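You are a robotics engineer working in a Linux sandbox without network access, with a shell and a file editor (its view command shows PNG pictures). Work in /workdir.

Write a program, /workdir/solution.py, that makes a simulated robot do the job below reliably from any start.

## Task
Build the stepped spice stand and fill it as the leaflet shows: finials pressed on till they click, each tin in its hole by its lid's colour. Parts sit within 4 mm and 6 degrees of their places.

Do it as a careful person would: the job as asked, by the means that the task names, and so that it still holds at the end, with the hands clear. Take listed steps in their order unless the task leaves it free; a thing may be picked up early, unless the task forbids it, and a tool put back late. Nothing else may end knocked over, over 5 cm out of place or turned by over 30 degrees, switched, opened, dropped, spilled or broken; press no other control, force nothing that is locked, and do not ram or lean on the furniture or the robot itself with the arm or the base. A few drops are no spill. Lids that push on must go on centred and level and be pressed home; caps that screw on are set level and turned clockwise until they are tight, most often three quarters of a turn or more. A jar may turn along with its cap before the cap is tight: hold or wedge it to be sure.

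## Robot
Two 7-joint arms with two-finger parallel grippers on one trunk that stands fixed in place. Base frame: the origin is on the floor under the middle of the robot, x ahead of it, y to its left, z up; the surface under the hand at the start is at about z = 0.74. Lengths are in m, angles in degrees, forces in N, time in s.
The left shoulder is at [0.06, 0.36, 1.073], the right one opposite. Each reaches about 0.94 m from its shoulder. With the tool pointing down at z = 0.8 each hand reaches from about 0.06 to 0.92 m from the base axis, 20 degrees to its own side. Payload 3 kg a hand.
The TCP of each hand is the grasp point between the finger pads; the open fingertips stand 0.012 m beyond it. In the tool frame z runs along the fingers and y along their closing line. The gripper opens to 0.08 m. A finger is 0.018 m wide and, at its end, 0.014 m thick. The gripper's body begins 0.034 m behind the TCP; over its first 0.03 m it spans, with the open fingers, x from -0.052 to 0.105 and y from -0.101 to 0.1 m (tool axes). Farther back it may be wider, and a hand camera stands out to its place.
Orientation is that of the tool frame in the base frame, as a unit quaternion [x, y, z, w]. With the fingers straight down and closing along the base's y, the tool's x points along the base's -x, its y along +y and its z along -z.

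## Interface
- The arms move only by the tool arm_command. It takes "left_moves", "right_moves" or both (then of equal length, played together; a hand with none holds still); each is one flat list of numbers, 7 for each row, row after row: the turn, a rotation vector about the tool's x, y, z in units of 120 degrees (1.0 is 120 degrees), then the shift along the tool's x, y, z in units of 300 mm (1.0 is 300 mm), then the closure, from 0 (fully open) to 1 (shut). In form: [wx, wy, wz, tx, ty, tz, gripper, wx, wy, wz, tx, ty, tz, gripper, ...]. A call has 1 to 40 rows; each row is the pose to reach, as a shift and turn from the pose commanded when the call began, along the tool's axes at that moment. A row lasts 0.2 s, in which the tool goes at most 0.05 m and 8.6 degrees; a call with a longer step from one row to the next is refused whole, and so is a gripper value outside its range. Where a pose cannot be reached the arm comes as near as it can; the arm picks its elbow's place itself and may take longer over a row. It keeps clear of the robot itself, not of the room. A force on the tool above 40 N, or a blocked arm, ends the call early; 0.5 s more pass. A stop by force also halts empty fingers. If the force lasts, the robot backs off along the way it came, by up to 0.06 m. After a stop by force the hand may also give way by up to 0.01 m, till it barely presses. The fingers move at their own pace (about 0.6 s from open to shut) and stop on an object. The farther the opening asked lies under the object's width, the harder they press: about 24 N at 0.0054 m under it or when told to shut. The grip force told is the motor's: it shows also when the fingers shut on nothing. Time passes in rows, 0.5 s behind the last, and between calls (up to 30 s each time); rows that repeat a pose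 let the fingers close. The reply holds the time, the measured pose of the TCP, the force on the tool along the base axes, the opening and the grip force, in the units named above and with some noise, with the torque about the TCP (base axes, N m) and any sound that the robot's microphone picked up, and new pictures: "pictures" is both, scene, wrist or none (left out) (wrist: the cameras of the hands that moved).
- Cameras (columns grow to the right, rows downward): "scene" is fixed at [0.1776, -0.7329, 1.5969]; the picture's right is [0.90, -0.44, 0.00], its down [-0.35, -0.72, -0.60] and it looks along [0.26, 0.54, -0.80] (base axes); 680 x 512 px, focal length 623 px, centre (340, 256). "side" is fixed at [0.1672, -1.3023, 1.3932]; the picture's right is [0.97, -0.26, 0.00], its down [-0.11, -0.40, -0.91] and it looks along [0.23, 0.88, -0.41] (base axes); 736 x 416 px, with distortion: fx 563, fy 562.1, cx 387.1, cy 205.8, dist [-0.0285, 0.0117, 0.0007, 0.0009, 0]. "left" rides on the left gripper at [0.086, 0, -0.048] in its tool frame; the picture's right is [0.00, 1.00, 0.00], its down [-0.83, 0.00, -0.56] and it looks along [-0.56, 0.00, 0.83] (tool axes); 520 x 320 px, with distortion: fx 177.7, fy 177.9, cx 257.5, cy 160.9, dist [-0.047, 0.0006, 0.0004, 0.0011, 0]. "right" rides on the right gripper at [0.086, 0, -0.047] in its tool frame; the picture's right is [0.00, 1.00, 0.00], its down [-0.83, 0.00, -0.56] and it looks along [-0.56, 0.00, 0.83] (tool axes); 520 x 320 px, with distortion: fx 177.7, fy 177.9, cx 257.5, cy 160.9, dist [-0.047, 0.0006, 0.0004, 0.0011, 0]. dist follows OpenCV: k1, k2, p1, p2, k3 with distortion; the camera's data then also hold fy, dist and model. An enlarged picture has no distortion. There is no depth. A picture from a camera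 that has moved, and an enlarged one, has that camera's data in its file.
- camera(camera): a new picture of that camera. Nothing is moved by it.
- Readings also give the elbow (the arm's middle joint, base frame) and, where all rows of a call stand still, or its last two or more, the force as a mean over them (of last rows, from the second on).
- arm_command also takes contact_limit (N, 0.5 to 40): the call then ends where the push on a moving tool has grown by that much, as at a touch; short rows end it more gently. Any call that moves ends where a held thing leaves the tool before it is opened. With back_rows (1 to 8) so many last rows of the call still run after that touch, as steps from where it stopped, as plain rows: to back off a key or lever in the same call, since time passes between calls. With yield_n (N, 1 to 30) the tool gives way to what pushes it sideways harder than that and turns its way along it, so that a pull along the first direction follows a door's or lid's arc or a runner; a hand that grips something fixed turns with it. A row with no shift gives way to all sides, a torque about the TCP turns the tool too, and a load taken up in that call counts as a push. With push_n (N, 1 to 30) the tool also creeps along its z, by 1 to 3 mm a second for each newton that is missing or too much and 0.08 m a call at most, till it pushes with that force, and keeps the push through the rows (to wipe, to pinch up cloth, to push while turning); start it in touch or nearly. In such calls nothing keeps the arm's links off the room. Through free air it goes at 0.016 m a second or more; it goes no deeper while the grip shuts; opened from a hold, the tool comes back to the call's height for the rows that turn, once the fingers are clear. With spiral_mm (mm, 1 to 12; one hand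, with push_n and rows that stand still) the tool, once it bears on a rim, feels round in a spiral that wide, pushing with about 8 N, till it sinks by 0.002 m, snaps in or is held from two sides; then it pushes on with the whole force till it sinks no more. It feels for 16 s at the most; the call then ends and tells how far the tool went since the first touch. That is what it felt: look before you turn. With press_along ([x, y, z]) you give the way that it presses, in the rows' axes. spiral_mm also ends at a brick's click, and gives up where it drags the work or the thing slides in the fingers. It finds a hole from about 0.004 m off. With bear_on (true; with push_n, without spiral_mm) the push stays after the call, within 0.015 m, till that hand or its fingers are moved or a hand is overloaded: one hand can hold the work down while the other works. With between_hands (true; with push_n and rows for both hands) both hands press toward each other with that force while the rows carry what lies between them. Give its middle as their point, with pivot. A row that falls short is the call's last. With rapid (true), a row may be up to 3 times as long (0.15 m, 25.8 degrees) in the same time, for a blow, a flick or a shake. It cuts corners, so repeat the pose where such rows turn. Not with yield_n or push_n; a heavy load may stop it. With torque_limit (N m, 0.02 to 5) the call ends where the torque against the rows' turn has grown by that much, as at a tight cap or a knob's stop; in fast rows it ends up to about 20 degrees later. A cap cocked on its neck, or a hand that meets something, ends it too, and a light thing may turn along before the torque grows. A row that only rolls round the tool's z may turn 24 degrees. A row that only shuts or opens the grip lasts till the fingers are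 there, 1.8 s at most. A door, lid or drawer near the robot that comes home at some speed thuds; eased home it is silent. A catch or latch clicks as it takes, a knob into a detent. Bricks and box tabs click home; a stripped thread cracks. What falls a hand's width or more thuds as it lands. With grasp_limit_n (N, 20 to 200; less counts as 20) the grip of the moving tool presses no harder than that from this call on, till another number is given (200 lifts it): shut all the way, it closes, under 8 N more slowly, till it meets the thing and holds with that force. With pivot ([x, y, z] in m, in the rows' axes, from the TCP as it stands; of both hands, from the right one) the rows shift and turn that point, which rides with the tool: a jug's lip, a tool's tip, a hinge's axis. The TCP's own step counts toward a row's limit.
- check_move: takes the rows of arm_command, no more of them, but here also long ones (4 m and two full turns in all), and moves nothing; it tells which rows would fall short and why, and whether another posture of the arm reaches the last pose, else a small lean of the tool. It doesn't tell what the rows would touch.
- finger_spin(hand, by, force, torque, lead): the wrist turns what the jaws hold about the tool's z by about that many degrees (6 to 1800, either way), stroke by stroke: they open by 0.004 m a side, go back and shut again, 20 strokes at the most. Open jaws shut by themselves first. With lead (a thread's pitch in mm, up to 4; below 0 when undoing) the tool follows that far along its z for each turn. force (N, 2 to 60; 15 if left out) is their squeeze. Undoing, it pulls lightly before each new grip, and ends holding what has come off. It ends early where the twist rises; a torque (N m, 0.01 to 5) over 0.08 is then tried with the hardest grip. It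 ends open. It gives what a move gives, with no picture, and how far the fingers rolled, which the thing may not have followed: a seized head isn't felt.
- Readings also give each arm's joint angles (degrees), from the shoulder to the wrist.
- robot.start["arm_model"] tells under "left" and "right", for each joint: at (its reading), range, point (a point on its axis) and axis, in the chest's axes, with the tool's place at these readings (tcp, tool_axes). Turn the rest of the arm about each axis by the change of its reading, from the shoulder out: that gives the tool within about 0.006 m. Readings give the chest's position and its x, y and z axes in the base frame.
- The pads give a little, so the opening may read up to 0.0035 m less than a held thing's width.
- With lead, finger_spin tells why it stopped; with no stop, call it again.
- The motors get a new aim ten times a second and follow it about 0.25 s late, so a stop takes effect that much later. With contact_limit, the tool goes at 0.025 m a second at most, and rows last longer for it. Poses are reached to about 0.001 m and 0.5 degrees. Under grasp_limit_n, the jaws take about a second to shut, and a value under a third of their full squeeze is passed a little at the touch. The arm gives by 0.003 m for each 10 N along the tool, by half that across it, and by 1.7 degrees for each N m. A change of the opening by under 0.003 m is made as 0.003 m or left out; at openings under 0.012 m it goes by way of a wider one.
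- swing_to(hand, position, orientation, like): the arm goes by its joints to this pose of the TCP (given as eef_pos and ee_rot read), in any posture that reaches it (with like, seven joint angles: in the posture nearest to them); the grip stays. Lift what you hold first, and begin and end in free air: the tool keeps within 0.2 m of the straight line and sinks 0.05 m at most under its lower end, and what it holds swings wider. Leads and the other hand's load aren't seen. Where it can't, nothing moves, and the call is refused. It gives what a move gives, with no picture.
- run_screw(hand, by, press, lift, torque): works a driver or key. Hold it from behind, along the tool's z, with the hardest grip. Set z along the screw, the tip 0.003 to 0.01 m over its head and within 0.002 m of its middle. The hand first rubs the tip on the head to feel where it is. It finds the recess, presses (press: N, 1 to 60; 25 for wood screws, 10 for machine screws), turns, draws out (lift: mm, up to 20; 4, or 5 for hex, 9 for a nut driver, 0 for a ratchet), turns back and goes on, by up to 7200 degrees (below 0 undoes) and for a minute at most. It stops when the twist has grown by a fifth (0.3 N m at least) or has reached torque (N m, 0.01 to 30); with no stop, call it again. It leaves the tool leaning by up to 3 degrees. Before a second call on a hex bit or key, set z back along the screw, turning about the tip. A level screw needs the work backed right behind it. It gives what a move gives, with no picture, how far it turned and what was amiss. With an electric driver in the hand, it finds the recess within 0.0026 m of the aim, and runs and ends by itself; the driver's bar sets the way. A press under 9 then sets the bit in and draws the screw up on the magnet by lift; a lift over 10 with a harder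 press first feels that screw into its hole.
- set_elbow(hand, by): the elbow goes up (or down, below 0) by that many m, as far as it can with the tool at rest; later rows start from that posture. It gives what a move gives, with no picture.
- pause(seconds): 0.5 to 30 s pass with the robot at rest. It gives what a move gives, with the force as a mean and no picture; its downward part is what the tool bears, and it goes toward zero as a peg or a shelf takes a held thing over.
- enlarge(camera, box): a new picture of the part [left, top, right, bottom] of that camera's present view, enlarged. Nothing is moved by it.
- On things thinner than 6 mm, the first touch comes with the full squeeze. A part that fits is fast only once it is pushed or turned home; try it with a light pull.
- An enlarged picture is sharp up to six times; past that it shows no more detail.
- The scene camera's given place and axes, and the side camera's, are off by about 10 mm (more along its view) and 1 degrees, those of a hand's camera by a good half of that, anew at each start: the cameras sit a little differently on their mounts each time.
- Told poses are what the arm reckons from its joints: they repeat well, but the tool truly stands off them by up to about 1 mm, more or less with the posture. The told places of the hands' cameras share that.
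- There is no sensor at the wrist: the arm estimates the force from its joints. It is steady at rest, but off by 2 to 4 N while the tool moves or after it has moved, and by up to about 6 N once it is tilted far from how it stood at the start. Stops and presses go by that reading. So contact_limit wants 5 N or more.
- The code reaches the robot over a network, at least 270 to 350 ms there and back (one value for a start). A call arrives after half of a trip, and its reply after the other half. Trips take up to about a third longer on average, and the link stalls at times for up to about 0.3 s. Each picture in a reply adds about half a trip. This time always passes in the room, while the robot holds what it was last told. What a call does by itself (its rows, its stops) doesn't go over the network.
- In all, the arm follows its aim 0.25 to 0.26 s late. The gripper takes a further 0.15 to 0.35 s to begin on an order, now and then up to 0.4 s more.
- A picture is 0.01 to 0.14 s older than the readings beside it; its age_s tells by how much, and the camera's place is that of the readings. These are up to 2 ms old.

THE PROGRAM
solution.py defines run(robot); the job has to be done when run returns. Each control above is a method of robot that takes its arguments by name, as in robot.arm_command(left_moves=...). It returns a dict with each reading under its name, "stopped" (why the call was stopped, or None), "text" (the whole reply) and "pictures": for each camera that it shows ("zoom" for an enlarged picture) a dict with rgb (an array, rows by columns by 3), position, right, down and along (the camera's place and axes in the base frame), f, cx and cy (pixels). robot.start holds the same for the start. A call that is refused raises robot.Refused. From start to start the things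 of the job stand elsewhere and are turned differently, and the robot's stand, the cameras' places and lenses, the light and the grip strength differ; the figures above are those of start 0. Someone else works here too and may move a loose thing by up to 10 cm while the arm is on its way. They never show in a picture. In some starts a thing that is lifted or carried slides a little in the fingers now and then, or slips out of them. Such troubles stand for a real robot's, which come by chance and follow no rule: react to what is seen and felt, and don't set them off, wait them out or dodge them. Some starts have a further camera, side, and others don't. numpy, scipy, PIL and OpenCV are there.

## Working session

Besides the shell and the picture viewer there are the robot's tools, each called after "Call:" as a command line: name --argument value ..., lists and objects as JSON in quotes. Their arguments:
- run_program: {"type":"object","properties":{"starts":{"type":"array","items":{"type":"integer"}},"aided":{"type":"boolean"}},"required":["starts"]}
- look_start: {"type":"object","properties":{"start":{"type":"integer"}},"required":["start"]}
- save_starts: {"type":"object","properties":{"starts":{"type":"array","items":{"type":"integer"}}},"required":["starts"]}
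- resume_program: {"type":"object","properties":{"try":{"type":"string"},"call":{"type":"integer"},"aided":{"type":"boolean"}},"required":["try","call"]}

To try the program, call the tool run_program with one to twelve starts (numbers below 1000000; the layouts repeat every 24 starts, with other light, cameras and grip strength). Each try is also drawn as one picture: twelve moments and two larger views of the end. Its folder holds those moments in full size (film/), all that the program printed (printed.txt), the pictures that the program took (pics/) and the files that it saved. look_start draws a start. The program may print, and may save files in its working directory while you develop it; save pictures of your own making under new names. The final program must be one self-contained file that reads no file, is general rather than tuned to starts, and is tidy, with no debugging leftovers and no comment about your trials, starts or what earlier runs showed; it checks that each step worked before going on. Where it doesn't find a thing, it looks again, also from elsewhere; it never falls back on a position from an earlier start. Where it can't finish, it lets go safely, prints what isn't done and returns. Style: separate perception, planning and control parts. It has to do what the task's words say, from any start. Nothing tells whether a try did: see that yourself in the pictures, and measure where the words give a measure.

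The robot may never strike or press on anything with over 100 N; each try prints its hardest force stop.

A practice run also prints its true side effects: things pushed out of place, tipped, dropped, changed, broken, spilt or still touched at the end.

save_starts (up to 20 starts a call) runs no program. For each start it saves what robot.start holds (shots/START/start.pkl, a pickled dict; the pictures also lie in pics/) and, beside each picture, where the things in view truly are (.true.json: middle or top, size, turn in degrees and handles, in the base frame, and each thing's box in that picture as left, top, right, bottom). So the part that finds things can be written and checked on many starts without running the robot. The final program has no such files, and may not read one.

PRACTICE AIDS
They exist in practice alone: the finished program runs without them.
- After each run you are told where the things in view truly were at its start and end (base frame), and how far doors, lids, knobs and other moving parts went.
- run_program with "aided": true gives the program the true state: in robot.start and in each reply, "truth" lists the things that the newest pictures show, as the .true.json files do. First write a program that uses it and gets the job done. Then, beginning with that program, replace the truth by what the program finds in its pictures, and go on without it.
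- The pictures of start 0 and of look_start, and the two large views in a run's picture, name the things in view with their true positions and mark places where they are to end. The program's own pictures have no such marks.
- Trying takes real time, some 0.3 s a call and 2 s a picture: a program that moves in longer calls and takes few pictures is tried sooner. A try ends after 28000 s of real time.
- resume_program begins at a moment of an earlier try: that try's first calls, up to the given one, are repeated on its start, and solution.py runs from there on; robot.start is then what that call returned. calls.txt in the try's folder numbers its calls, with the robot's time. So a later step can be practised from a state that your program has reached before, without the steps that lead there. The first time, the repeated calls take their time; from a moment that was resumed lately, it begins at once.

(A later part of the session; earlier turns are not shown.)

```bash
cd /workdir && cat dev/src/20_vision.py dev/src/30_search.py
```

```text
# ======================================================================================
# Perception: pictures, and fitting models to their edges
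# ======================================================================================

def camera_pose(picture):
    axes = np.column_stack([picture["right"], picture["down"], picture["along"]])
    return frame(picture["position"], Rotation.from_matrix(axes).as_matrix())


def chroma(rgb):
    """Colour without brightness: the logarithms of red and of blue over green."""
    logs = np.log(np.asarray(rgb, np.float32) + 6)
    return np.stack([logs[..., 0] - logs[..., 1], logs[..., 2] - logs[..., 1]], axis=-1)


@dataclass(eq=False)
class Eye:
    """A hand's camera: its told mount, and how its true mount differs from that."""
    mount: np.ndarray
    correction: np.ndarray = field(default_factory=frame)


class View:
    """An enlarged picture from a hand's camera."""

    def __init__(self, picture, eye, opening):
        self.rgb, self.eye = picture["rgb"], eye
        self.focal, self.centre = picture["f"], np.array([picture["cx"], picture["cy"]]) - 0.5
        self.tool = camera_pose(picture) @ inverse(eye.mount)
        self.gripper = gripper(self.tool, opening, whole=False)

    @property
    def pose(self):
        return self.tool @ self.eye.mount @ self.eye.correction

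    @cached_property
    def smooth(self):
        return cv2.GaussianBlur(self.rgb.astype(np.float32), (0, 0), 0.7)

    @cached_property
    def coarse(self):
        return cv2.GaussianBlur(self.smooth, (0, 0), self.focal / 400)

    @cached_property
    def slopes(self):
        return [cv2.Sobel(self.smooth, -1, dx, 1 - dx, ksize=3, scale=1 / 8) for dx in (1, 0)]

    @cached_property
    def grain(self):
        """The slope from which on a change of colour counts as an edge."""
        return max(2.0, 1.5 * float(np.median(np.hypot(*map(norm, self.slopes)))))

    def project(self, points):
        """Pixels and depths of points, and which of them fall into the picture."""
        local = transform(inverse(self.pose), points)
        depth = np.maximum(local[..., 2], 0.01)
        pixels = self.focal * local[..., :2] / depth[..., None] + self.centre
        within = (pixels > 3).all(axis=-1) & (pixels < np.array(self.rgb.shape[1::-1]) - 4).all(axis=-1)
        return pixels, depth, within & (local[..., 2] > 0.01)

    def sees(self, points, thing, others):
        """Which of a thing's points are in the picture and not hidden by it, by others or by the hand."""
        seen, eye = self.project(points)[2], place_of(self.pose)
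        blockers = [(thing, 0.3 * MM), (self.gripper, -1.5 * MM)] + [(other, 0.1 * MM) for other in others]
        sight = thing.middle - eye
        for rank, (blocker, shrink) in enumerate(blockers):
            offset = blocker.middle - eye
            miss = norm(offset - np.clip(offset @ sight / (sight @ sight), 0, 1) * sight)
            if seen.any() and miss < blocker.shape.radius + thing.shape.radius and (rank == 0 or blocker is not thing):
                seen[seen] = ~blocker.hides(points[seen], eye, shrink)
        return seen

    def mask(self, things):
        """The pixels that the hand and the things' boxes cover."""
        mask = np.zeros(self.rgb.shape[:2], np.uint8)
        for thing in [self.gripper, *things]:
            for box in thing.shape.boxes:
                corners = np.array(list(product(*(box.reshape(3, 2) + (-2 * MM, 2 * MM)))))
                pixels = self.project(transform(thing.pose, corners))[0]
                cv2.fillConvexPoly(mask, cv2.convexHull(pixels.round().astype(np.int32)), 255)
        return mask

    @staticmethod
    def sample(image, pixels):
        grid = np.atleast_3d(pixels) if pixels.ndim == 3 else pixels[None]
        values = cv2.remap(image, grid.astype(np.float32), None, cv2.INTER_LINEAR, borderMode=cv2.BORDER_REPLICATE)
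        return values if pixels.ndim == 3 else values[0]

    def edges_across(self, pixels, normals, reach):
        """Offsets and strengths (0 to 1) of the edges that cross each normal within `reach` pixels."""
        step = 0.5 if reach < 8 else 1.0
        offsets = step * np.arange(-int(reach / step) - 2, int(reach / step) + 3)
        ways = np.c_[-normals[:, 1], normals[:, 0]]
        line = pixels[:, None] + offsets[:, None] * normals[:, None]
        gx, gy = (sum(self.sample(slope, line + k * ways[:, None]) for k in (-1.5, 0, 1.5)) / 3 for slope in self.slopes)
        across = norm(gx * normals[:, 0, None, None] + gy * normals[:, 1, None, None])
        along = norm(gx * ways[:, 0, None, None] + gy * ways[:, 1, None, None])
        before, here, after = across[:, :-2], across[:, 1:-1], across[:, 2:]
        peak = (here > before) & (here >= after)
        place = offsets[1:-1] + step * np.clip(0.5 * (before - after) / np.minimum(before - 2 * here + after, -1e-6), -1, 1)
        sharp = np.maximum(here - 1.5 * along[:, 1:-1], 0)
        strongest = cv2.dilate(here, np.ones((1, int(6 / step) + 1), np.uint8)) + 1e-6
        return place, peak * sharp ** 2 / (sharp ** 2 + self.grain ** 2) * np.minimum(2 * here / strongest, 1) ** 2


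class Trace:
    """A thing's visible contour in one view, with the picture's edges near it."""

    def __init__(self, thing, view, others, blur):
        points, ways = thing.shape.contour(transform(inverse(thing.pose), place_of(view.pose)))
        points, ways = transform(thing.pose, points), ways @ thing.pose[:3, :3].T
        pixels, depth, _ = view.project(points)
        strides = (view.project(points + 0.1 * MM * ways)[0] - pixels) * thing.shape.step / (0.1 * MM)
        seen = view.sees(points, thing, others)
        self.view, self.points, self.count = view, points[seen], int(seen.sum())
        if self.count:
            self.normals = unit(strides[seen]) @ [[0, 1], [-1, 0]]
            self.weight = np.minimum(norm(strides[seen]) / 3, 1)
            self.blur = np.clip(blur * view.focal / depth[seen], 0.6, 30)
            self.offsets, self.strengths = view.edges_across(pixels[seen], self.normals, 2.5 * self.blur.max())

    def rates(self):
        """How far each point moves along its normal, in pixels, for a metre along the base's axes."""
        pose = self.view.pose
        local = transform(inverse(pose), self.points)
        rates = np.c_[self.normals, -(self.normals * local[:, :2]).sum(axis=1) / local[:, 2]]
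        return (rates * self.view.focal / local[:, 2:]) @ pose[:3, :3].T

    def jacobian(self, axes):
        """Pixel motion for a shift along and a turn (radians) about the given axes."""
        rates = self.rates()
        return np.c_[rates @ axes[:3, :3], np.cross(self.points - place_of(axes), rates) @ axes[:3, :3]]

    def pull(self, moved):
        """Where the nearby edges draw each point, and how firmly, once the points have moved so far."""
        share = self.strengths * np.exp(-0.5 * ((self.offsets - moved[:, None]) / self.blur[:, None]) ** 2)
        total = share.sum(axis=1) + 1e-9
        return (share * self.offsets).sum(axis=1) / total, self.weight * total / (total + 0.15) / (2 * self.blur) ** 2

    def matches(self):
        return (self.strengths * (np.abs(self.offsets) < np.maximum(self.blur, 1.2)[:, None])).max(axis=1)


@dataclass
class Group:
    """Things that move as one in a fit, within `spread` (3 shifts in mm, 3 turns) along `axes`."""
    things: list
    spread: tuple
    axes: np.ndarray = None


def stiffness(spread):
    return 1 / np.r_[np.array(spread[:3]) * MM, np.radians(spread[3:])] ** 2


def small_motion(twist):
    return frame(twist[:3]) @ turn(*np.degrees(twist[3:]))


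def fit(groups, views, others, blur, eye=None):
    """Move the groups, and with `eye` that camera's mount, till their contours lie on the pictures' edges.

    `blur` is about how far off they may be; it is narrowed step by step.
    """
    members = [thing for group in groups for thing in group.things]
    scene = members + [other for other in others if other not in members]
    axes = [frame(group.things[0].middle) if group.axes is None else group.axes for group in groups]
    springs = np.concatenate([stiffness(group.spread) for group in groups] + [stiffness((6, 6, 12, 1, 1, 1))])
    total = np.zeros(len(springs))
    for width in np.r_[np.geomspace(blur, 0.25 * MM, 2 + int(np.log(blur / (0.25 * MM)) / 0.55)), 0.2 * MM]:
        traces, rows = [], []
        for k, group in enumerate(groups):
            for thing, view in product(group.things, views):
                trace = Trace(thing, view, scene, width)
                if trace.count:
                    row = np.zeros((trace.count, len(springs)))
                    row[:, 6 * k:6 * k + 6] = trace.jacobian(axes[k])
                    if view.eye is eye:
                        row[:, -6:] = -trace.jacobian(view.pose)
                    traces.append(trace)
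                    rows.append(row)
        step = np.zeros(len(springs))
        for _ in range(5):
            matrix, vector = np.diag(springs), -springs * total
            for trace, row in zip(traces, rows):
                target, firmness = trace.pull(row @ step)
                matrix = matrix + row.T @ (row * firmness[:, None])
                vector = vector + row.T @ (target * firmness)
            step = np.linalg.solve(matrix, vector)
        total += step
        for k, group in enumerate(groups):
            motion = small_motion(step[6 * k:6 * k + 6])
            for thing in group.things:
                thing.pose = axes[k] @ motion @ inverse(axes[k]) @ thing.pose
            axes[k] = frame(place_of(axes[k] @ motion), axes[k][:3, :3])
        if eye:
            eye.correction = eye.correction @ small_motion(step[-6:])


def edge_support(things, views, others, slack=0.6 * MM):
    """The share of the things' visible contour that lies on edges, and how many points that is."""
    traces = [trace for thing, view in product(things, views) if (trace := Trace(thing, view, others, slack)).count]
    count = sum(trace.weight.sum() for trace in traces)
    return sum(trace.weight @ trace.matches() for trace in traces) / max(count, 1e-9), count


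# ======================================================================================
# Perception: finding things, their colours and the ground
# ======================================================================================

# Colours as (red over green, blue over green, brightness), all logarithms; skins also have a spread.
SKINS = {
    "wood": ((0.27, -0.41, 4.6), (0.2, 0.22, 1.8)),
    "dark wood": ((0.27, -0.19, 4.1), (0.21, 0.2, 0.8)),
    "label": ((0.08, -0.16, 4.9), (0.15, 0.17, 1.2)),
    "mat": ((-0.27, -0.06, 4.3), (0.17, 0.17, 1.2)),
}
LIDS = {
    "green": (-0.44, -0.60, 4.2), "brown": (0.22, -0.19, 4.5), "red": (0.73, -0.09, 4.6), "teal": (-0.75, -0.08, 4.4),
    "blue": (-0.13, 0.37, 4.6), "orange": (0.56, -0.56, 4.6), "yellow": (0.18, -1.15, 4.8), "black": (0.01, -0.04, 4.15),
    "white": (0.03, -0.07, 5.15), "purple": (0.35, 0.37, 4.5),
}
CELL, LAYER, WAYS = 2.5 * MM, 6 * MM, 12
LIKELY, SURE = 0.5, 0.68

# The ways in which a thing may rest, the usual one first, each with the span of headings that differ.
RESTS = {
    PLINTH: [(frame(), 180)],
    SIDE: [(frame(), 360), (turn(x=90), 360), (turn(x=-90), 360)],
    RISER: [(frame(), 180), (turn(y=14), 360)],
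    RAIL: [(frame(), 180), (turn(x=16), 360)],
    FINIAL: [(frame(), 0), (turn(x=88), 360)],
    TIN: [(frame(), 0), (turn(x=90), 360)],
    LEAFLET: [(turn(y=-60), 90)],
}


def tint(rgb):
    rgb = np.asarray(rgb, np.float32)
    return np.concatenate([chroma(rgb), np.log(rgb.mean(axis=-1, keepdims=True) + 6)], axis=-1)


def likeness(tints, skin):
    middle, spread = SKINS[skin]
    return 1 / (1 + norm((tints - np.float32(middle)) / np.float32(spread)) ** 6)


def tints_on(points, thing, views, others):
    seen = [(view, points[view.sees(points, thing, others)]) for view in views]
    return np.vstack([np.empty((0, 3))] + [tint(view.sample(view.smooth, view.project(p)[0])) for view, p in seen if len(p)])


def lid_tint(tin, views, others):
    points = TIN.surface[TIN.surface[:, 2] > 67 * MM]
    tints = tints_on(transform(tin.pose, points), tin, views, others)
    return np.median(tints, axis=0) if len(tints) > 5 else None


def colour_misses(tints, colours):
    """How far each tint (rows) is from each of the lids' colours (columns)."""
    return norm((np.reshape(tints, (-1, 1, 3)) - np.reshape([LIDS[colour] for colour in colours], (-1, 3))) * (1, 1, 0.4))


def name_colours(tints, colours):
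    """A different colour for each tint, the likeliest all in all, and how far each is from its colour."""
    misses = colour_misses(tints, colours)
    rows, columns = linear_sum_assignment(misses ** 2)
    return [colours[k] for k in columns], misses[rows, columns]


def credit(thing, views, others):
    """From 0 to 1, how well the pictures bear a thing out by its edges and by its skin or its lid."""
    support, count = edge_support([thing], views, others)
    tints = tints_on(transform(thing.pose, thing.shape.skin_points), thing, views, others)
    skin = min(1.0, 2 * (likeness(tints, thing.shape.skin).sum() + 2) / (len(tints) + 2))
    if thing.colour and (lid := lid_tint(thing, views, others)) is not None and colour_misses(lid, [thing.colour]) < 0.5:
        skin = 1.0
    return support * skin * min(1.0, count / 12)


def overlap(a, b):
    """How deep two things lie in one another."""
    if norm(a.middle - b.middle) > a.shape.radius + b.shape.radius:
        return 0.0
    return max(0.0, -a.distance(transform(b.pose, b.shape.bulk)).min(), -b.distance(transform(a.pose, a.shape.bulk)).min())


@cache
def stencil(shape, rest):
    """A resting thing seen from above: its pose, points on its edges with their bearings, points on its skin."""
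    thing = Thing(shape, RESTS[shape][rest][0] @ frame(-shape.creases[0].mean(axis=0)))
    thing.pose = shift(z=-thing.surface[:, 2].min()) @ thing.pose
    eye = np.array([0.001, 0.002, 10.0])
    points, ways = shape.contour(transform(inverse(thing.pose), eye))
    points, ways = transform(thing.pose, points), ways @ thing.pose[:3, :3].T
    gaps = points[None] - points[:, None]
    covered = ((norm(gaps[..., :2]) < 0.7 * shape.step + 0.8 * MM) & (gaps[..., 2] > 4 * MM)).any(axis=1)
    keep = ~covered & ~thing.hides(points, eye, 0.4 * MM) & (abs(ways[:, 2]) < 0.8)
    points, bearings = points[keep], np.degrees(np.arctan2(ways[keep, 1], ways[keep, 0]))
    skin = transform(thing.pose, shape.skin_points)
    skin = skin[~thing.hides(skin + MM * UP, eye, 0.1 * MM) & (thing.distance(skin + MM * UP) > 0.3 * MM)]
    few = np.random.default_rng(0).permutation(len(points))[:64]
    return thing.pose, points[few], bearings[few], skin[:20]


class TopView:
    """Several views laid over each other on level planes, where whatever lies in a plane comes out sharp."""

    def __init__(self, views, middle, half, ignored=()):
        self.views, self.masks, self.layers = views, [view.mask(ignored) for view in views], {}
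        self.middle, self.half, self.close = np.array(middle), np.array(half), max(half) < 0.3
        spans = [np.arange(m - h, m + h, CELL) for m, h in zip(middle, half)]
        self.grid = np.stack(np.meshgrid(*spans, indexing="ij"), axis=-1)

    def covers(self, point, margin):
        return (abs(point[:2] - self.middle) < self.half - margin).all()

    def pictures(self, z):
        """Each view's colours on the plane at height z, and where it sees that plane."""
        for view, mask in zip(self.views, self.masks):
            pixels, _, within = view.project(np.dstack([self.grid, np.full(self.grid.shape[:2], z)]))
            seen = cv2.erode((within & (view.sample(mask, pixels) == 0)).astype(np.uint8), np.ones((3, 3)))
            yield view.sample(view.coarse, pixels), seen.astype(np.float32)

    def layer(self, z):
        """Maps of the plane nearest to z: one for each bearing of an edge, one for each skin."""
        level = round(z / LAYER)
        if level not in self.layers:
            sums, weight = 0.0, 0.3
            for rgb, seen in self.pictures(level * LAYER):
                gx, gy = (cv2.Sobel(np.log(rgb + 10), -1, dy, 1 - dy, ksize=3, scale=1 / 8) for dy in (0, 1))
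                xx, yy, xy = (gx * gx).sum(axis=2), (gy * gy).sum(axis=2), (gx * gy).sum(axis=2)
                ridge = (xx + yy) / (cv2.dilate(xx + yy, np.ones((5, 5))) + 1e-6)
                maps = [np.sqrt(ridge) * part / (xx + yy + 0.012) for part in (yy - xx, -2 * xy)]
                sums = sums + seen * np.array(maps + [likeness(tint(rgb), skin) for skin in SKINS])
                weight = weight + seen
            cos, sin, *skins = sums / weight
            doubled = np.linspace(0, 2 * np.pi, WAYS, endpoint=False).tolist()
            self.layers[level] = [cos * np.cos(t).item() + sin * np.sin(t).item() for t in doubled], dict(zip(SKINS, skins))
        return self.layers[level]

    def gather(self, maps, offsets):
        """The mean of the maps, each read at its offset from every cell."""
        total, size = np.zeros(self.grid.shape[:2], np.float32), self.grid.shape[:2]
        for source, cells in zip(maps, np.round(offsets[:, :2] / CELL).astype(int)):
            into = tuple(slice(max(0, -c), max(0, n - max(0, c))) for c, n in zip(cells, size))
            total[into] += source[tuple(slice(max(0, c), max(0, n + min(0, c))) for c, n in zip(cells, size))]
        return total / len(offsets)

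    def guesses(self, shape, rest, ground, most):
        """The likeliest poses, with their scores, of a thing that rests so at the height `ground`."""
        pose, points, bearings, skin = stencil(shape, rest)
        span = RESTS[shape][rest][1]
        headings = spaced(-span / 2, span / 2, min(np.degrees(1.6 * CELL / norm(points[:, :2]).max()), 15))
        best, which = np.zeros(self.grid.shape[:2], np.float32), np.zeros(self.grid.shape[:2])
        for heading in headings:
            ways = np.round((bearings + heading) * WAYS / 180).astype(int) % WAYS
            score = self.gather([self.layer(ground + p[2])[0][k] for p, k in zip(points, ways)], transform(turn(z=heading), points))
            if len(skin):
                maps = [self.layer(ground + p[2])[1][shape.skin] for p in skin]
                score *= 0.2 + 0.8 * self.gather(maps, transform(turn(z=heading), skin))
            which[score > best] = heading
            best = np.maximum(best, score)
        peaks = np.argwhere((best == cv2.dilate(best, np.ones((7, 7)))) & (best > 0.08))
        peaks = sorted(map(tuple, peaks), key=lambda cell: -best[cell])[:most]
        return [(best[cell], shift(*self.grid[cell], ground) @ turn(z=which[cell]) @ pose) for cell in peaks]


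def find_mat(views, middle, half):
    """The mat, as the rectangle round all that has its colour."""
    top = TopView(views, middle, half)
    green = (top.layer(MAT_Z)[1]["mat"] > 0.45).astype(np.uint8)
    count, labels, sizes, _ = cv2.connectedComponentsWithStats(cv2.morphologyEx(green, cv2.MORPH_OPEN, np.ones((2, 2))))
    if count < 2:
        return None
    areas = sizes[1:, cv2.CC_STAT_AREA]
    points = top.grid[np.isin(labels, 1 + np.flatnonzero(areas > 0.04 * areas.max()))]
    (x, y), (a, b), heading = cv2.minAreaRect((points / MM).astype(np.float32))
    shape = Shape("mat", "mat", 180, boxes=[(-a / 2, a / 2, -b / 2, b / 2, (TABLE_Z - MAT_Z) / MM, 0)])
    return Thing(shape, shift(x * MM, y * MM, MAT_Z) @ turn(z=heading))


def read_leaflet(leaflet, views):
    """The lids' colours in the leaflet's picture, back row first, each row from the left; None if unclear."""
    ring = np.array([(np.cos(t), np.sin(t), 0) for t in range(8)]) * 10
    tints = []
    for x, y in product((ROW_X, -ROW_X), HOLE_YS):
        seen = tints_on(transform(leaflet.pose, (ring + (x, y, 0)) * DRAWN * MM), leaflet, views, [])
        if not len(seen):
            return None
        tints.append(np.median(seen, axis=0))
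    colours, misses = name_colours(tints, list(LIDS))
    return colours if misses.max() < 0.6 else None


class Scene:
    """What is known of the things on the table. `stand` holds the plinth and what is seated on it."""

    KIT = {PLINTH: 1, LEAFLET: 1, RAIL: 2, SIDE: 2, RISER: 1, TIN: 10, FINIAL: 4}
    PARTS = (RAIL, SIDE, RISER, TIN, FINIAL)

    def __init__(self):
        self.things, self.stand, self.mat = [], [], None

    def others(self, *things):
        return [other for other in self.things if other not in things]

    def loose(self, *shapes):
        return [thing for thing in self.others(*self.stand) if thing.shape in shapes]

    def missing(self, shape):
        return self.KIT[shape] - sum(thing.shape is shape for thing in self.things)

    def inside_mat(self, points):
        """How far within the mat's edge points lie, seen from above."""
        local = transform(inverse(self.mat.pose), np.atleast_2d(points))
        return (self.mat.shape.high[:2] - abs(local[:, :2])).min(axis=1)

    def faces(self):
        """The stand's parts, each with the height of a level face of it."""
        return [(thing, thing.pose[2, 3] + box[5]) for thing in self.stand for box in thing.shape.boxes]

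    def grounds(self, top):
        """The heights of the mat, the table and, in a close view, the stand's level faces."""
        heights = {round(z, 3) for part, z in self.faces() if top.close and top.covers(part.middle, -0.15)}
        return [MAT_Z, TABLE_Z] + [z for z in heights if not any(0 < z - other < 3 * MM for other in heights)]

    def may_rest(self, thing, ground):
        if ground > MAT_Z + MM:
            foot = thing.surface[thing.surface[:, 2] < ground + 2 * MM] - (0, 0, 2 * MM)
            return any(abs(z - ground) < 3 * MM and part.distance(foot).min() < MM for part, z in self.faces())
        if self.mat is None:
            return ground == MAT_Z
        inside = self.inside_mat(thing.middle)[0]
        return inside > -12 * MM if ground == MAT_Z else inside < 8 * MM

    def looseness(self, thing):
        """How freely a resting thing may move in a fit: it is level unless it lies across the mat's edge or the stand."""
        inside = self.inside_mat(thing.corners) if self.mat else np.ones(1)
        level = inside.min() > 0 or inside.max() < 0 or (thing.shape.period == 0 and lean_of(thing.pose) < 20)
        if self.stand and thing.shape in self.PARTS and thing not in self.stand:
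            level &= self.stand[0].distance(thing.surface[::5] * (1, 1, 0) + self.stand[0].middle * UP).min() > -2 * MM
        return (6, 6, 0.7, 0.3, 0.3, 5) if level else (6, 6, 5, 8, 8, 5)

    def settle(self, thing, views, blur):
        """Fit a resting thing to the views, and tell how well they bear it out."""
        fit([Group([thing], self.looseness(thing))], views, self.things, blur)
        return credit(thing, views, self.things)

    def weigh(self, thing, views, blur):
        """The best of a guess and of its look-alikes: the same turned end for end or, for a rail, a hole or two along."""
        def best(twins):
            return max(((self.settle(twin, views, blur), twin) for twin in twins), key=lambda pair: pair[0])

        twins = [thing]
        if thing.shape in (SIDE, PLINTH) or thing.shape.period == 0 and lean_of(thing.pose) > 45:
            twins.append(Thing(thing.shape, frame(thing.middle) @ turn(z=180) @ frame(-thing.middle) @ thing.pose))
        worth, thing = best(twins)
        for _ in range(2):
            if thing.shape is RAIL and 0.3 < worth < 0.85:
                worth, thing = best([Thing(RAIL, thing.pose @ shift(y=y * MM)) for y in HOLE_YS])
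        return worth, thing

    def fit_held(self, thing, tool, views, blur):
        """Fit a held thing, which may have slid down between the pads, and tell how well its edges match."""
        best, held = (-1.0, thing.pose), thing.pose
        for slide in (0, 6, 12, 18):
            if best[0] < SURE:
                thing.pose = shift(z=-slide * MM) @ held
                fit([Group([thing], (3, 0.7, 1.5 + slide / 4, 0.7, 4, 0.7), tool)], views, self.things, blur)
                support = edge_support([thing], views, self.things)[0] - slide / 200
                best = max(best, (support, thing.pose), key=lambda pair: pair[0])
        support, thing.pose = best
        return support

    def has_room(self, thing, *others):
        return all(overlap(thing, other) < 3.5 * MM for other in (*self.things, *others))

    def find(self, shape, top, blur=3 * MM):
        """Add those things of a shape that are missing and that the top view shows."""
        wanted, tried, sure = self.missing(shape), [], []
        for rest in range(len(RESTS[shape])):
            if len(sure) >= wanted:
                break
            guesses = [(score, Thing(shape, pose), ground) for ground in self.grounds(top)
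                       for score, pose in top.guesses(shape, rest, ground, 40)]
            most = len(tried) + wanted - len(sure) + 4
            for _, guess, ground in sorted(guesses, key=lambda guess: -guess[0]):
                if len(tried) < most and self.may_rest(guess, ground):
                    if all(overlap(guess, other) < 4.4 * MM for other in self.things + sure):
                        worth, thing = self.weigh(guess, top.views, blur)
                        tried.append((worth, thing))
                        if worth > SURE and self.has_room(thing, *sure):
                            sure.append(thing)
        for worth, thing in sorted(tried, key=lambda pair: -pair[0]):
            if worth > LIKELY and self.missing(shape) and self.has_room(thing):
                self.things.append(thing)

    def review(self, top):
        """Fit the stand and the loose things in a top view anew, and forget those that have gone."""
        if top.covers(self.stand[0].middle, -0.05):
            self.refind_stand(top)
        for thing in self.loose(*self.PARTS):
            if top.covers(thing.middle, 0.03) and self.settle(thing, top.views, 2 * MM) < LIKELY:
                self.things.remove(thing)

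    def refind_stand(self, top):
        """Fit the stand where it was or, if it isn't there, wherever the top view shows a plinth."""
        def tried_at(pose):
            parts = [Thing(thing.shape, pose @ inverse(self.stand[0].pose) @ thing.pose) for thing in self.stand]
            fit([Group(parts, (6, 6, 0.3, 0.05, 0.05, 3))], top.views, self.others(*self.stand), 3 * MM)
            return edge_support(parts, top.views, parts + self.others(*self.stand))[0], parts

        trials = [tried_at(self.stand[0].pose)]
        if trials[0][0] < SURE:
            trials += [tried_at(pose @ turn(z=flip)) for _, pose in top.guesses(PLINTH, 0, MAT_Z, 3) for flip in (0, 180)]
        support, parts = max(trials, key=lambda trial: trial[0])
        if support > LIKELY:
            for thing, part in zip(self.stand, parts):
                thing.pose = part.pose

    def confirm_colour(self, tin, views):
        """Whether a close view bears out a tin's colour; if not, it swaps colours with the tin that had its own."""
        lid, tins = lid_tint(tin, views, self.things), self.loose(TIN)
        if lid is None:
            return True
        misses = colour_misses(lid, [other.colour for other in tins])[0]
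        best = tins[np.argmin(misses - [0.1 * (other is tin) for other in tins])]
        tin.colour, best.colour = best.colour, tin.colour
        return best is tin

    def name_tins(self, views):
        """Give the tins that have no colour yet one of those that are left; forget those that fit none."""
        tints = {tin: lid_tint(tin, views, self.things) for tin in self.loose(TIN) if not tin.colour}
        seen = [tin for tin in tints if tints[tin] is not None]
        left = [colour for colour in LIDS if all(thing.colour != colour for thing in self.things)]
        for tin, colour, miss in zip(seen, *name_colours([tints[tin] for tin in seen], left)):
            tin.colour = colour if miss < 0.45 else ""
        self.things = [thing for thing in self.things if thing.colour or thing.shape is not TIN]
```

```bash
cd /workdir && cat dev/src/40_planning.py dev/src/50_control.py
```

```text
# ======================================================================================
# Planning: the stand's places, grips, clearance and routes
# ======================================================================================

@dataclass(eq=False)
class Seat:
    """A part's place in the stand.

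    entry: how far above that place the part meets its guide; fall: how far above it the part may be let go;
    guides: the seats whose parts guide it, each with the point where; thing: the part, once it sits there.
    """
    name: str
    shape: Shape
    point: tuple
    entry: float
    fall: float = 0.0
    guides: tuple = ()
    colour: str = ""
    thing: Thing = None

    @property
    def pose(self):
        return frame(np.array(self.point) * MM)

    def goal(self, plinth):
        """Where the part has to go, by the poses in which its guides truly stand."""
        if not self.guides:
            return plinth.pose @ self.pose
        planned = np.array([point for _, point in self.guides]) * MM
        found = np.array([transform(inverse(plinth.pose) @ seat.facing(plinth) @ inverse(seat.pose), point)
                          for (seat, _), point in zip(self.guides, planned)])
        skew = wrap(bearing(found[-1] - found[0]) - bearing(planned[-1] - planned[0]))
        return plinth.pose @ self.pose @ shift(*(found - planned).mean(axis=0)[:2]) @ turn(z=skew)

    def holds(self, thing, plinth):
        goal = self.goal(plinth)
        distance, angle = pose_gap(nearest_alike(thing.pose, self.shape, goal), goal)
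        return distance < 3 * MM and angle < 4

    def facing(self, plinth):
        """The seated part's pose, of all that look alike the one that faces as the plinth does."""
        return nearest_alike(self.thing.pose, self.shape, plinth.pose)


def nearest_alike(pose, shape, model):
    """`pose`, turned about its own z as near to `model` as the shape's symmetry allows."""
    twist = heading_of(inverse(pose) @ model)
    return pose @ turn(z=twist - wrap(twist, shape.period) if shape.period else twist)


def stand_seats(colours):
    """All places in the leaflet's order; `colours` are the lids' of the back row and then of the front row."""
    ends = {"left": SLOT_Y, "right": -SLOT_Y}
    rows = {"front": (-ROW_X, SLOT_FLOOR + LOW_STEP, PLINTH_TOP), "back": (ROW_X, SLOT_FLOOR + HIGH_STEP, PLINTH_TOP + RISER_HEIGHT)}
    sides = {end: Seat(f"{end} side", SIDE, (0, y, SLOT_FLOOR), (PLINTH_TOP - SLOT_FLOOR) * MM) for end, y in ends.items()}
    riser = Seat("riser", RISER, (ROW_X, 0, PLINTH_TOP), RISER_PIN * MM)
    pins = {(row, end): (sides[end], (x, y, z + SIDE_PIN)) for row, (x, z, _) in rows.items() for end, y in ends.items()}
    rails = {row: Seat(f"{row} rail", RAIL, (x, 0, z), SIDE_PIN * MM, 6 * MM, tuple(pins[row, end] for end in ends))
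             for row, (x, z, _) in rows.items()}
    finials = [Seat(f"{row} {end} finial", FINIAL, (x, y, z + RAIL_HEIGHT), (SIDE_PIN - RAIL_HEIGHT) * MM, 0, (pins[row, end],))
               for row, (x, z, _) in rows.items() for end, y in ends.items()]
    tins = []
    for (row, y), colour in zip(product(("back", "front"), HOLE_YS), colours):
        x, z, floor = rows[row]
        tins.append(Seat(f"{colour} tin", TIN, (x, y, floor), (z + RAIL_HEIGHT - floor) * MM, 12 * MM,
                         ((rails[row], (x, y, z + RAIL_HEIGHT)),), colour))
    return [*sides.values(), riser, *rails.values(), *finials, *tins]


@dataclass(eq=False)
class Grip:
    """The tool's pose in a thing's frame, the width between the pads, and how wide they open to come and go."""
    pose: np.ndarray
    width: float
    wide: float
    cost: float

    @property
    def leans(self):
        return lean_of(self.pose @ FINGERS_DOWN) > 1

    @classmethod
    def at(cls, point, heading, width, gap, cost=0.0, tilt=0.0):
        return cls(tool_pose(np.array(point) * MM, heading, tilt), width * MM, (width + 2 * gap) * MM, cost)


# A rail is taken through two of its holes. Grips at 45 degrees stand up a thing that lies, those at 90 only shift it.
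GRIPS = {
    SIDE: [Grip.at((12, 0, 66), 0, 16, 6), Grip.at((12, 0, 66), 180, 16, 6, 1)]
    + [Grip.at((31, 0, 66), 90 * way, 62, 6, 3) for way in (1, -1)]
    + [Grip.at((31, -8 * way, 58), 90 * way, 62, 6, 2, -45) for way in (1, -1)]
    + [Grip.at((31, -6 * way, 52), 90 * way * flip, 62, 6, 2, -90 * flip) for way, flip in product((1, -1), repeat=2)],
    RISER: [Grip.at((0, 0, 23), 90, 56, 7)],
    RAIL: [Grip.at((0, y, 14.2), 0, 66, 6, abs(y) / 25) for y in (0, -51, 51)],
    FINIAL: [Grip.at((0, 0, FINIAL_BALL + 3), 0, 18.9, 6), Grip.at((-6.5, 0, FINIAL_BALL), 0, 18.9, 6, 2, -45)]
    + [Grip.at((-4 * flip, 0, FINIAL_BALL), 0, 18.9, 5, 2, -90 * flip) for flip in (1, -1)],
    TIN: [Grip.at((0, 0, z), 0, 36.6, 6, cost) for z, cost in ((59, 0), (68, 0.3), (77, 0.8))]
    + [Grip.at((x, 0, 65), 0, 36.6, 6, 2 - x / 9, -45) for x in (0, -9)]
    + [Grip.at((-6.5 * flip, 0, z), 0, 36.6, 5, 2 + abs(z - 40) / 30, -90 * flip) for z in (40, 12, 68) for flip in (1, -1)],
}
RELEASE_GAP = 3 * MM


class Arm:
    """What one arm can reach, and how its wrist winds on the way."""

    def __init__(self, name, chest):
        side = 1 if name == "left" else -1
        self.name, self.side, self.shoulder = name, side, np.array(chest) + (0.06, 0.36 * side, 0)

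    def stretch(self, pose):
        """How far the wrist stands from the shoulder."""
        wrist = place_of(pose) - 0.207 * pose[:3, 2] - self.shoulder
        along = wrist @ pose[:3, 2]
        return np.hypot(np.sqrt(wrist @ wrist - along ** 2) - 0.088, along)

    def winding(self, pose):
        """How far the last joint stands from the middle of its range."""
        return wrap(heading_of(pose @ FINGERS_DOWN) - bearing(place_of(pose) - self.shoulder) + 45 * self.side)

    def effort(self, pose):
        """How awkward a pose is; infinite if it is out of reach. A leaning wrist takes over some of the winding."""
        lean, winding = lean_of(pose @ FINGERS_DOWN), abs(self.winding(pose))
        far, near = self.stretch(pose), self.stretch(shift(z=45 * MM) @ pose)
        if far > 0.70 or near < 0.195 or winding > 140 + 0.6 * lean or lean > 52:
            return np.inf
        return (winding / 130) ** 2 + max(0.0, far - 0.66, 0.217 - near) / 0.02 + 8 * abs(pose[2, 1])

    def way(self, start, end, stride, twist):
        """Poses from start to end in steps no longer than these, never through the stop of the last joint."""
        def numbers(pose):
            heading = self.winding(pose) + bearing(place_of(pose) - self.shoulder) - 45 * self.side
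            return np.r_[place_of(pose), turn_vector(swing(UP, -pose[:3, 2]))[:2], heading]

        a, b = numbers(start), numbers(end)
        count = 1 + int(max(norm((b - a)[:3]) / stride, norm((b - a)[3:]) / twist))
        return [frame(n[:3]) @ turn(n[3], n[4]) @ turn(z=n[5]) @ FINGERS_DOWN for n in np.linspace(a, b, count + 1)[1:]]


class Clearance:
    """How far a hand, and what it carries, stays from the things and the ground."""

    SAG = 12 * MM  # room under a load, in case it slides in the fingers

    def __init__(self, scene, *apart):
        self.scene = scene
        self.clouds = [(cloud, cloud.min(axis=0), cloud.max(axis=0)) for cloud in (thing.surface for thing in scene.others(*apart))]

    def from_things(self, body, within=13 * MM):
        corners = transform(body.pose, body.shape.box_corners)
        low, high = corners.min(axis=0) - within, corners.max(axis=0) + within
        clouds = [cloud[cloud[:, 2] > low[2]] for cloud, start, end in self.clouds if (start < high).all() and (end > low).all()]
        local = transform(inverse(body.pose), np.vstack([np.empty((0, 3))] + clouds))
        near = local[((local > body.shape.low - within) & (local < body.shape.high + within)).all(axis=1)]
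        return body.shape.distance(near).min(initial=within)

    def from_ground(self, body):
        corners = transform(body.pose, body.shape.box_corners)
        on_mat = self.scene.inside_mat(corners) > -5 * MM if self.scene.mat else True
        return (corners[:, 2] - np.where(on_mat, MAT_Z, TABLE_Z)).min()

    def cost(self, arm, tool, opening):
        """What speaks against the hand standing there; infinite if it can't."""
        hand, effort = gripper(tool, opening), arm.effort(tool)
        if effort == np.inf or self.from_ground(hand) < -MM:
            return np.inf
        gap = self.from_things(hand)
        return effort + 3 * max(0.0, 1 - gap / (8 * MM)) ** 2 if gap > 1.2 * MM else np.inf

    def route(self, arm, start, end, opening, load=None):
        """Corners of a way from start to end: up, across at the lowest height that is free, and down."""
        def blocked(tool):
            bodies = [gripper(tool, opening)]
            if load:
                bodies += [Thing(load.thing.shape, shift(z=-sag) @ tool @ load.pose) for sag in (0, self.SAG)]
            return any(min(self.from_things(body), self.from_ground(body)) < 12 * MM for body in bodies)

        way = [start] + arm.way(start, end, 15 * MM, 8)
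        if not any(blocked(pose) for pose in way):
            return [end]
        height = min(start[2, 3], end[2, 3])
        for pose in way:
            while height < 1.12 and blocked(shift(z=height - pose[2, 3]) @ pose):
                height += 6 * MM
        return [shift(z=max(0.0, height - pose[2, 3])) @ pose for pose in (start, end)] + [end]


def backed_off(tool, distance):
    """The tool drawn back upwards, square to its closing line."""
    return shift(*distance * unit(UP - tool[2, 1] * tool[:3, 1])) @ tool


def alike_turns(shape):
    return [turn(z=angle) for angle in range(0, 360, shape.period or 15)]


def best_stance(clearance, arm, pose, shape, hold, opening, fall=0.0):
    """The cheapest tool pose, with its cost, that holds a thing as `hold` at `pose` or at most `fall` above it."""
    options = []
    for spin in alike_turns(shape):
        for rise in np.arange(0, fall + 0.1 * MM, 2 * MM):
            tool = shift(z=rise) @ pose @ spin @ hold
            cost = clearance.cost(arm, tool, opening)
            options.append((cost + rise / (5 * MM), tool))
            if cost < arm.effort(tool) + 0.5 or arm.effort(tool) == np.inf:
                break
    return min(options, key=lambda option: option[0])


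@dataclass
class Transfer:
    """How an arm takes a thing, and where its tool stands to set it down."""
    cost: float
    arm: Arm
    thing: Thing
    grip: Grip
    take: np.ndarray
    leave: np.ndarray


def plan_transfer(scene, arms, thing, goals, fall, grips, qualms):
    """The best way to bring a thing to one of the goals in one of the grips, or None; `qualms` adds to their costs."""
    clearance, best = Clearance(scene, thing), None
    for arm, grip in product(arms, grips):
        base = grip.cost + qualms(arm, grip)
        if best is None or base < best.cost:
            cost, take = best_stance(clearance, arm, thing.pose, thing.shape, grip.pose, grip.wide)
            for goal in goals:
                so_far = base + cost + arm.stretch(take) + 3 * norm(place_of(goal) - place_of(thing.pose))
                if so_far < (best.cost if best else np.inf):
                    more, leave = best_stance(clearance, arm, goal, thing.shape, grip.pose, grip.width + 2 * RELEASE_GAP, fall)
                    best = cheapest([best, Transfer(so_far + more, arm, thing, grip, take, leave)])
    return best


def cheapest(plans):
    return min((plan for plan in plans if plan and plan.cost < np.inf), key=lambda plan: plan.cost, default=None)


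def free_spots(scene, thing, near, rest=0):
    """Poses in which a thing could rest on free parts of the mat: many near a point, and fewer farther off."""
    pose = turn(z=heading_of(scene.stand[0].pose)) @ stencil(thing.shape, rest)[0]
    reach = norm(transform(pose, thing.shape.corners)[:, :2]).max()
    taken = np.vstack([other.surface[::3, :2] for other in scene.others(thing)])
    spans = [np.arange(-half, half, 15 * MM) for half in scene.mat.shape.high[:2]]
    spots = transform(scene.mat.pose, [(x, y, 0) for x, y in product(*spans)])
    spots = [spot for spot in spots[scene.inside_mat(spots) > reach] if norm(taken - spot[:2]).min() > reach + 8 * MM]
    spots.sort(key=lambda spot: norm(spot[:2] - near[:2]))
    return [frame(spots[k * k]) @ pose for k in range(int(np.sqrt(len(spots))))]


def plan_roll(scene, arms, thing):
    """The best way to roll a round thing that lies a little towards the free side, under the shut fingertips."""
    clearance, across = Clearance(scene, thing), unit(np.cross(thing.pose[:3, 2], UP))
    stroke = max((shift(*side * 32 * MM * across) for side in (1, -1)),
                 key=lambda move: clearance.from_things(Thing(thing.shape, move @ thing.pose), 40 * MM))
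    top, plans = thing.middle + thing.shape.high[0] * UP, []
    for arm, heading, tilt in product(arms, range(0, 360, 30), (0, -12, 12, -25, 25)):
        touch = tool_pose(top, heading, tilt) @ shift(z=-FINGERTIPS)
        cost = abs(tilt) / 10 + abs(touch[:3, 0] @ across) + sum(clearance.cost(arm, tool, 0.0) for tool in (touch, stroke @ touch))
        plans.append(Transfer(cost, arm, thing, None, touch, stroke @ touch))
    return cheapest(plans)


# ======================================================================================
# Control: one hand and its camera
# ======================================================================================

class Trouble(Exception):
    """A step did not work; `place` is where to look for what went wrong."""

    def __init__(self, text, place=None):
        super().__init__(text)
        self.place = place


@dataclass
class Load:
    """A held thing, its pose in the tool frame, its width between the pads, and the pose it was taken from."""
    thing: Thing
    pose: np.ndarray
    width: float
    origin: np.ndarray


class Aim:
    """The pose last commanded, from which all moves count.

    No reading tells it and every landing scatters round it, so a Kalman filter estimates it from the landings.
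    """
    SCATTER = np.diag(1 / stiffness((0.4, 0.4, 0.5, 0.25, 0.25, 0.25)))

    def __init__(self, pose):
        self.pose, self.doubt = pose, 9 * self.SCATTER

    def move_to(self, pose):
        carry = np.eye(6)
        carry[:3, 3:] = np.cross(place_of(pose) - place_of(self.pose), np.eye(3))
        self.pose, self.doubt = pose, carry @ self.doubt @ carry.T + 0.03 * self.SCATTER

    def learn(self, landing):
        miss = np.r_[place_of(landing) - place_of(self.pose), np.radians(turn_vector(landing @ inverse(self.pose)))]
        gain = self.doubt @ np.linalg.inv(self.doubt + self.SCATTER)
        step = small_motion(gain @ miss)
        self.pose = frame(place_of(self.pose) + place_of(step), step[:3, :3] @ self.pose[:3, :3])
        self.doubt = self.doubt - gain @ self.doubt


class Hand:
    """One arm with its gripper and camera."""

    FULL_OPENING, ROWS = 0.08, 20

    def __init__(self, robot, name):
        self.robot, self.name, self.arm = robot, name, Arm(name, robot.start["chest position"])
        self.load, self.closure, self.clicked = None, 0.0, False
        self.read(robot.start)
        self.aim, self.lens = Aim(self.pose), robot.start["pictures"][name]
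        self.eye = Eye(inverse(self.pose) @ camera_pose(self.lens))

    def read(self, reply):
        self.pose = frame(reply[f"{self.name}_eef_pos"], Rotation.from_quat(reply[f"{self.name}_ee_rot"]).as_matrix())
        self.opening = reply[f"{self.name}_gripper_width"]
        if self.load:
            self.load.thing.pose = self.pose @ self.load.pose

    def follow(self, poses, **options):
        """Pass through the poses, a row each. Returns the last reply; it tells if the way was cut short."""
        for first in range(0, len(poses), self.ROWS):
            part = poses[first:first + self.ROWS]
            steps = [inverse(self.aim.pose) @ pose for pose in part]
            rows = [float(n) for step in steps for n in (*turn_vector(step) / 120, *place_of(step) / 0.3, self.closure)]
            try:
                reply = self.robot.arm_command(**{f"{self.name}_moves": rows}, **options)
            except self.robot.Refused as refusal:
                raise Trouble(f"a move was refused: {refusal}", place_of(self.pose)) from refusal
            self.read(reply)
            self.clicked |= any(sound in str(reply.get("heard", "")) for sound in ("snap", "click"))
            self.aim.move_to(part[-1])
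            distance, angle = pose_gap(self.pose, part[-1])
            if reply["stopped"] or "push_n" in options or distance > 8 * MM or angle > 4:
                self.aim = Aim(self.pose)
                break
        if self.load and self.opening < self.load.width - 6 * MM:
            raise Trouble(f"the {self.load.thing.name} slipped out of the fingers", self.load.thing.middle)
        return reply

    def travel(self, corners, stride=45 * MM):
        """Move through free air, along straight lines between the corners."""
        poses = [self.aim.pose]
        for corner in corners:
            poses += self.arm.way(poses[-1], corner, min(stride, 35 * MM) if self.load else stride, 8)
        reply = self.follow(poses[1:] + poses[-1:])
        distance, angle = pose_gap(self.pose, corners[-1])
        if reply["stopped"] or distance > 8 * MM or angle > 4:
            raise Trouble(f"the {self.name} hand didn't get through: {reply['stopped'] or 'out of reach'}", place_of(self.pose))
        self.aim.learn(self.pose)

    def creep(self, corners, stride, limit):
        """Move slowly along straight lines between the corners, and stop at a push of `limit`."""
        poses = [self.aim.pose]
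        for corner in corners:
            poses += self.arm.way(poses[-1], corner, stride, 2)
        return self.follow(poses[1:], contact_limit=limit)

    def feel_in(self):
        """Push lightly and, if the held part doesn't sink, feel round for the hole that it has just missed."""
        height = self.pose[2, 3]
        self.follow([self.aim.pose] * 4, push_n=8)
        if self.pose[2, 3] > height - 3 * MM:
            self.follow([self.aim.pose] * 3, push_n=9, spiral_mm=3)

    def set_opening(self, width):
        self.closure = float(np.clip(1 - width / self.FULL_OPENING, 0, 1))
        self.follow([self.aim.pose] * 2)

    def look(self, points):
        """An enlarged picture of the part of the camera's view in which the points lie."""
        local = transform(inverse(self.pose @ self.eye.mount @ self.eye.correction), points)
        slopes = local[:, :2] / np.maximum(local[:, 2:], 0.01)
        r = np.minimum(norm(slopes), 2.2)[:, None]
        k1, k2 = self.lens["dist"][:2]
        pixels = unit(slopes) * r * (1 + k1 * r ** 2 + k2 * r ** 4) * self.lens["f"] + (self.lens["cx"], self.lens["cy"])
        size = np.array(self.lens["rgb"].shape[1::-1])
        low = np.clip(pixels.min(axis=0), 0, size - 20)
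        high = np.clip(pixels.max(axis=0), low + 20, size)
        picture = self.robot.enlarge(camera=self.name, box=[int(n) for n in (*low, *high)])["pictures"]["zoom"]
        view = View(picture, self.eye, self.opening)
        if self.load:
            self.load.thing.pose = view.tool @ self.load.pose
        return view

    def stance_to_see(self, camera, heading, tilt):
        """The tool pose that puts the camera at a point, or as near to it as the arm reaches."""
        pose = tool_pose((0, 0, 0), heading, tilt)
        pose = frame(camera - place_of(pose @ self.eye.mount)) @ pose
        while self.arm.stretch(pose) > 0.68:
            pose = shift(*0.01 * unit(self.arm.shoulder - place_of(pose))[:2]) @ pose
        return pose
```

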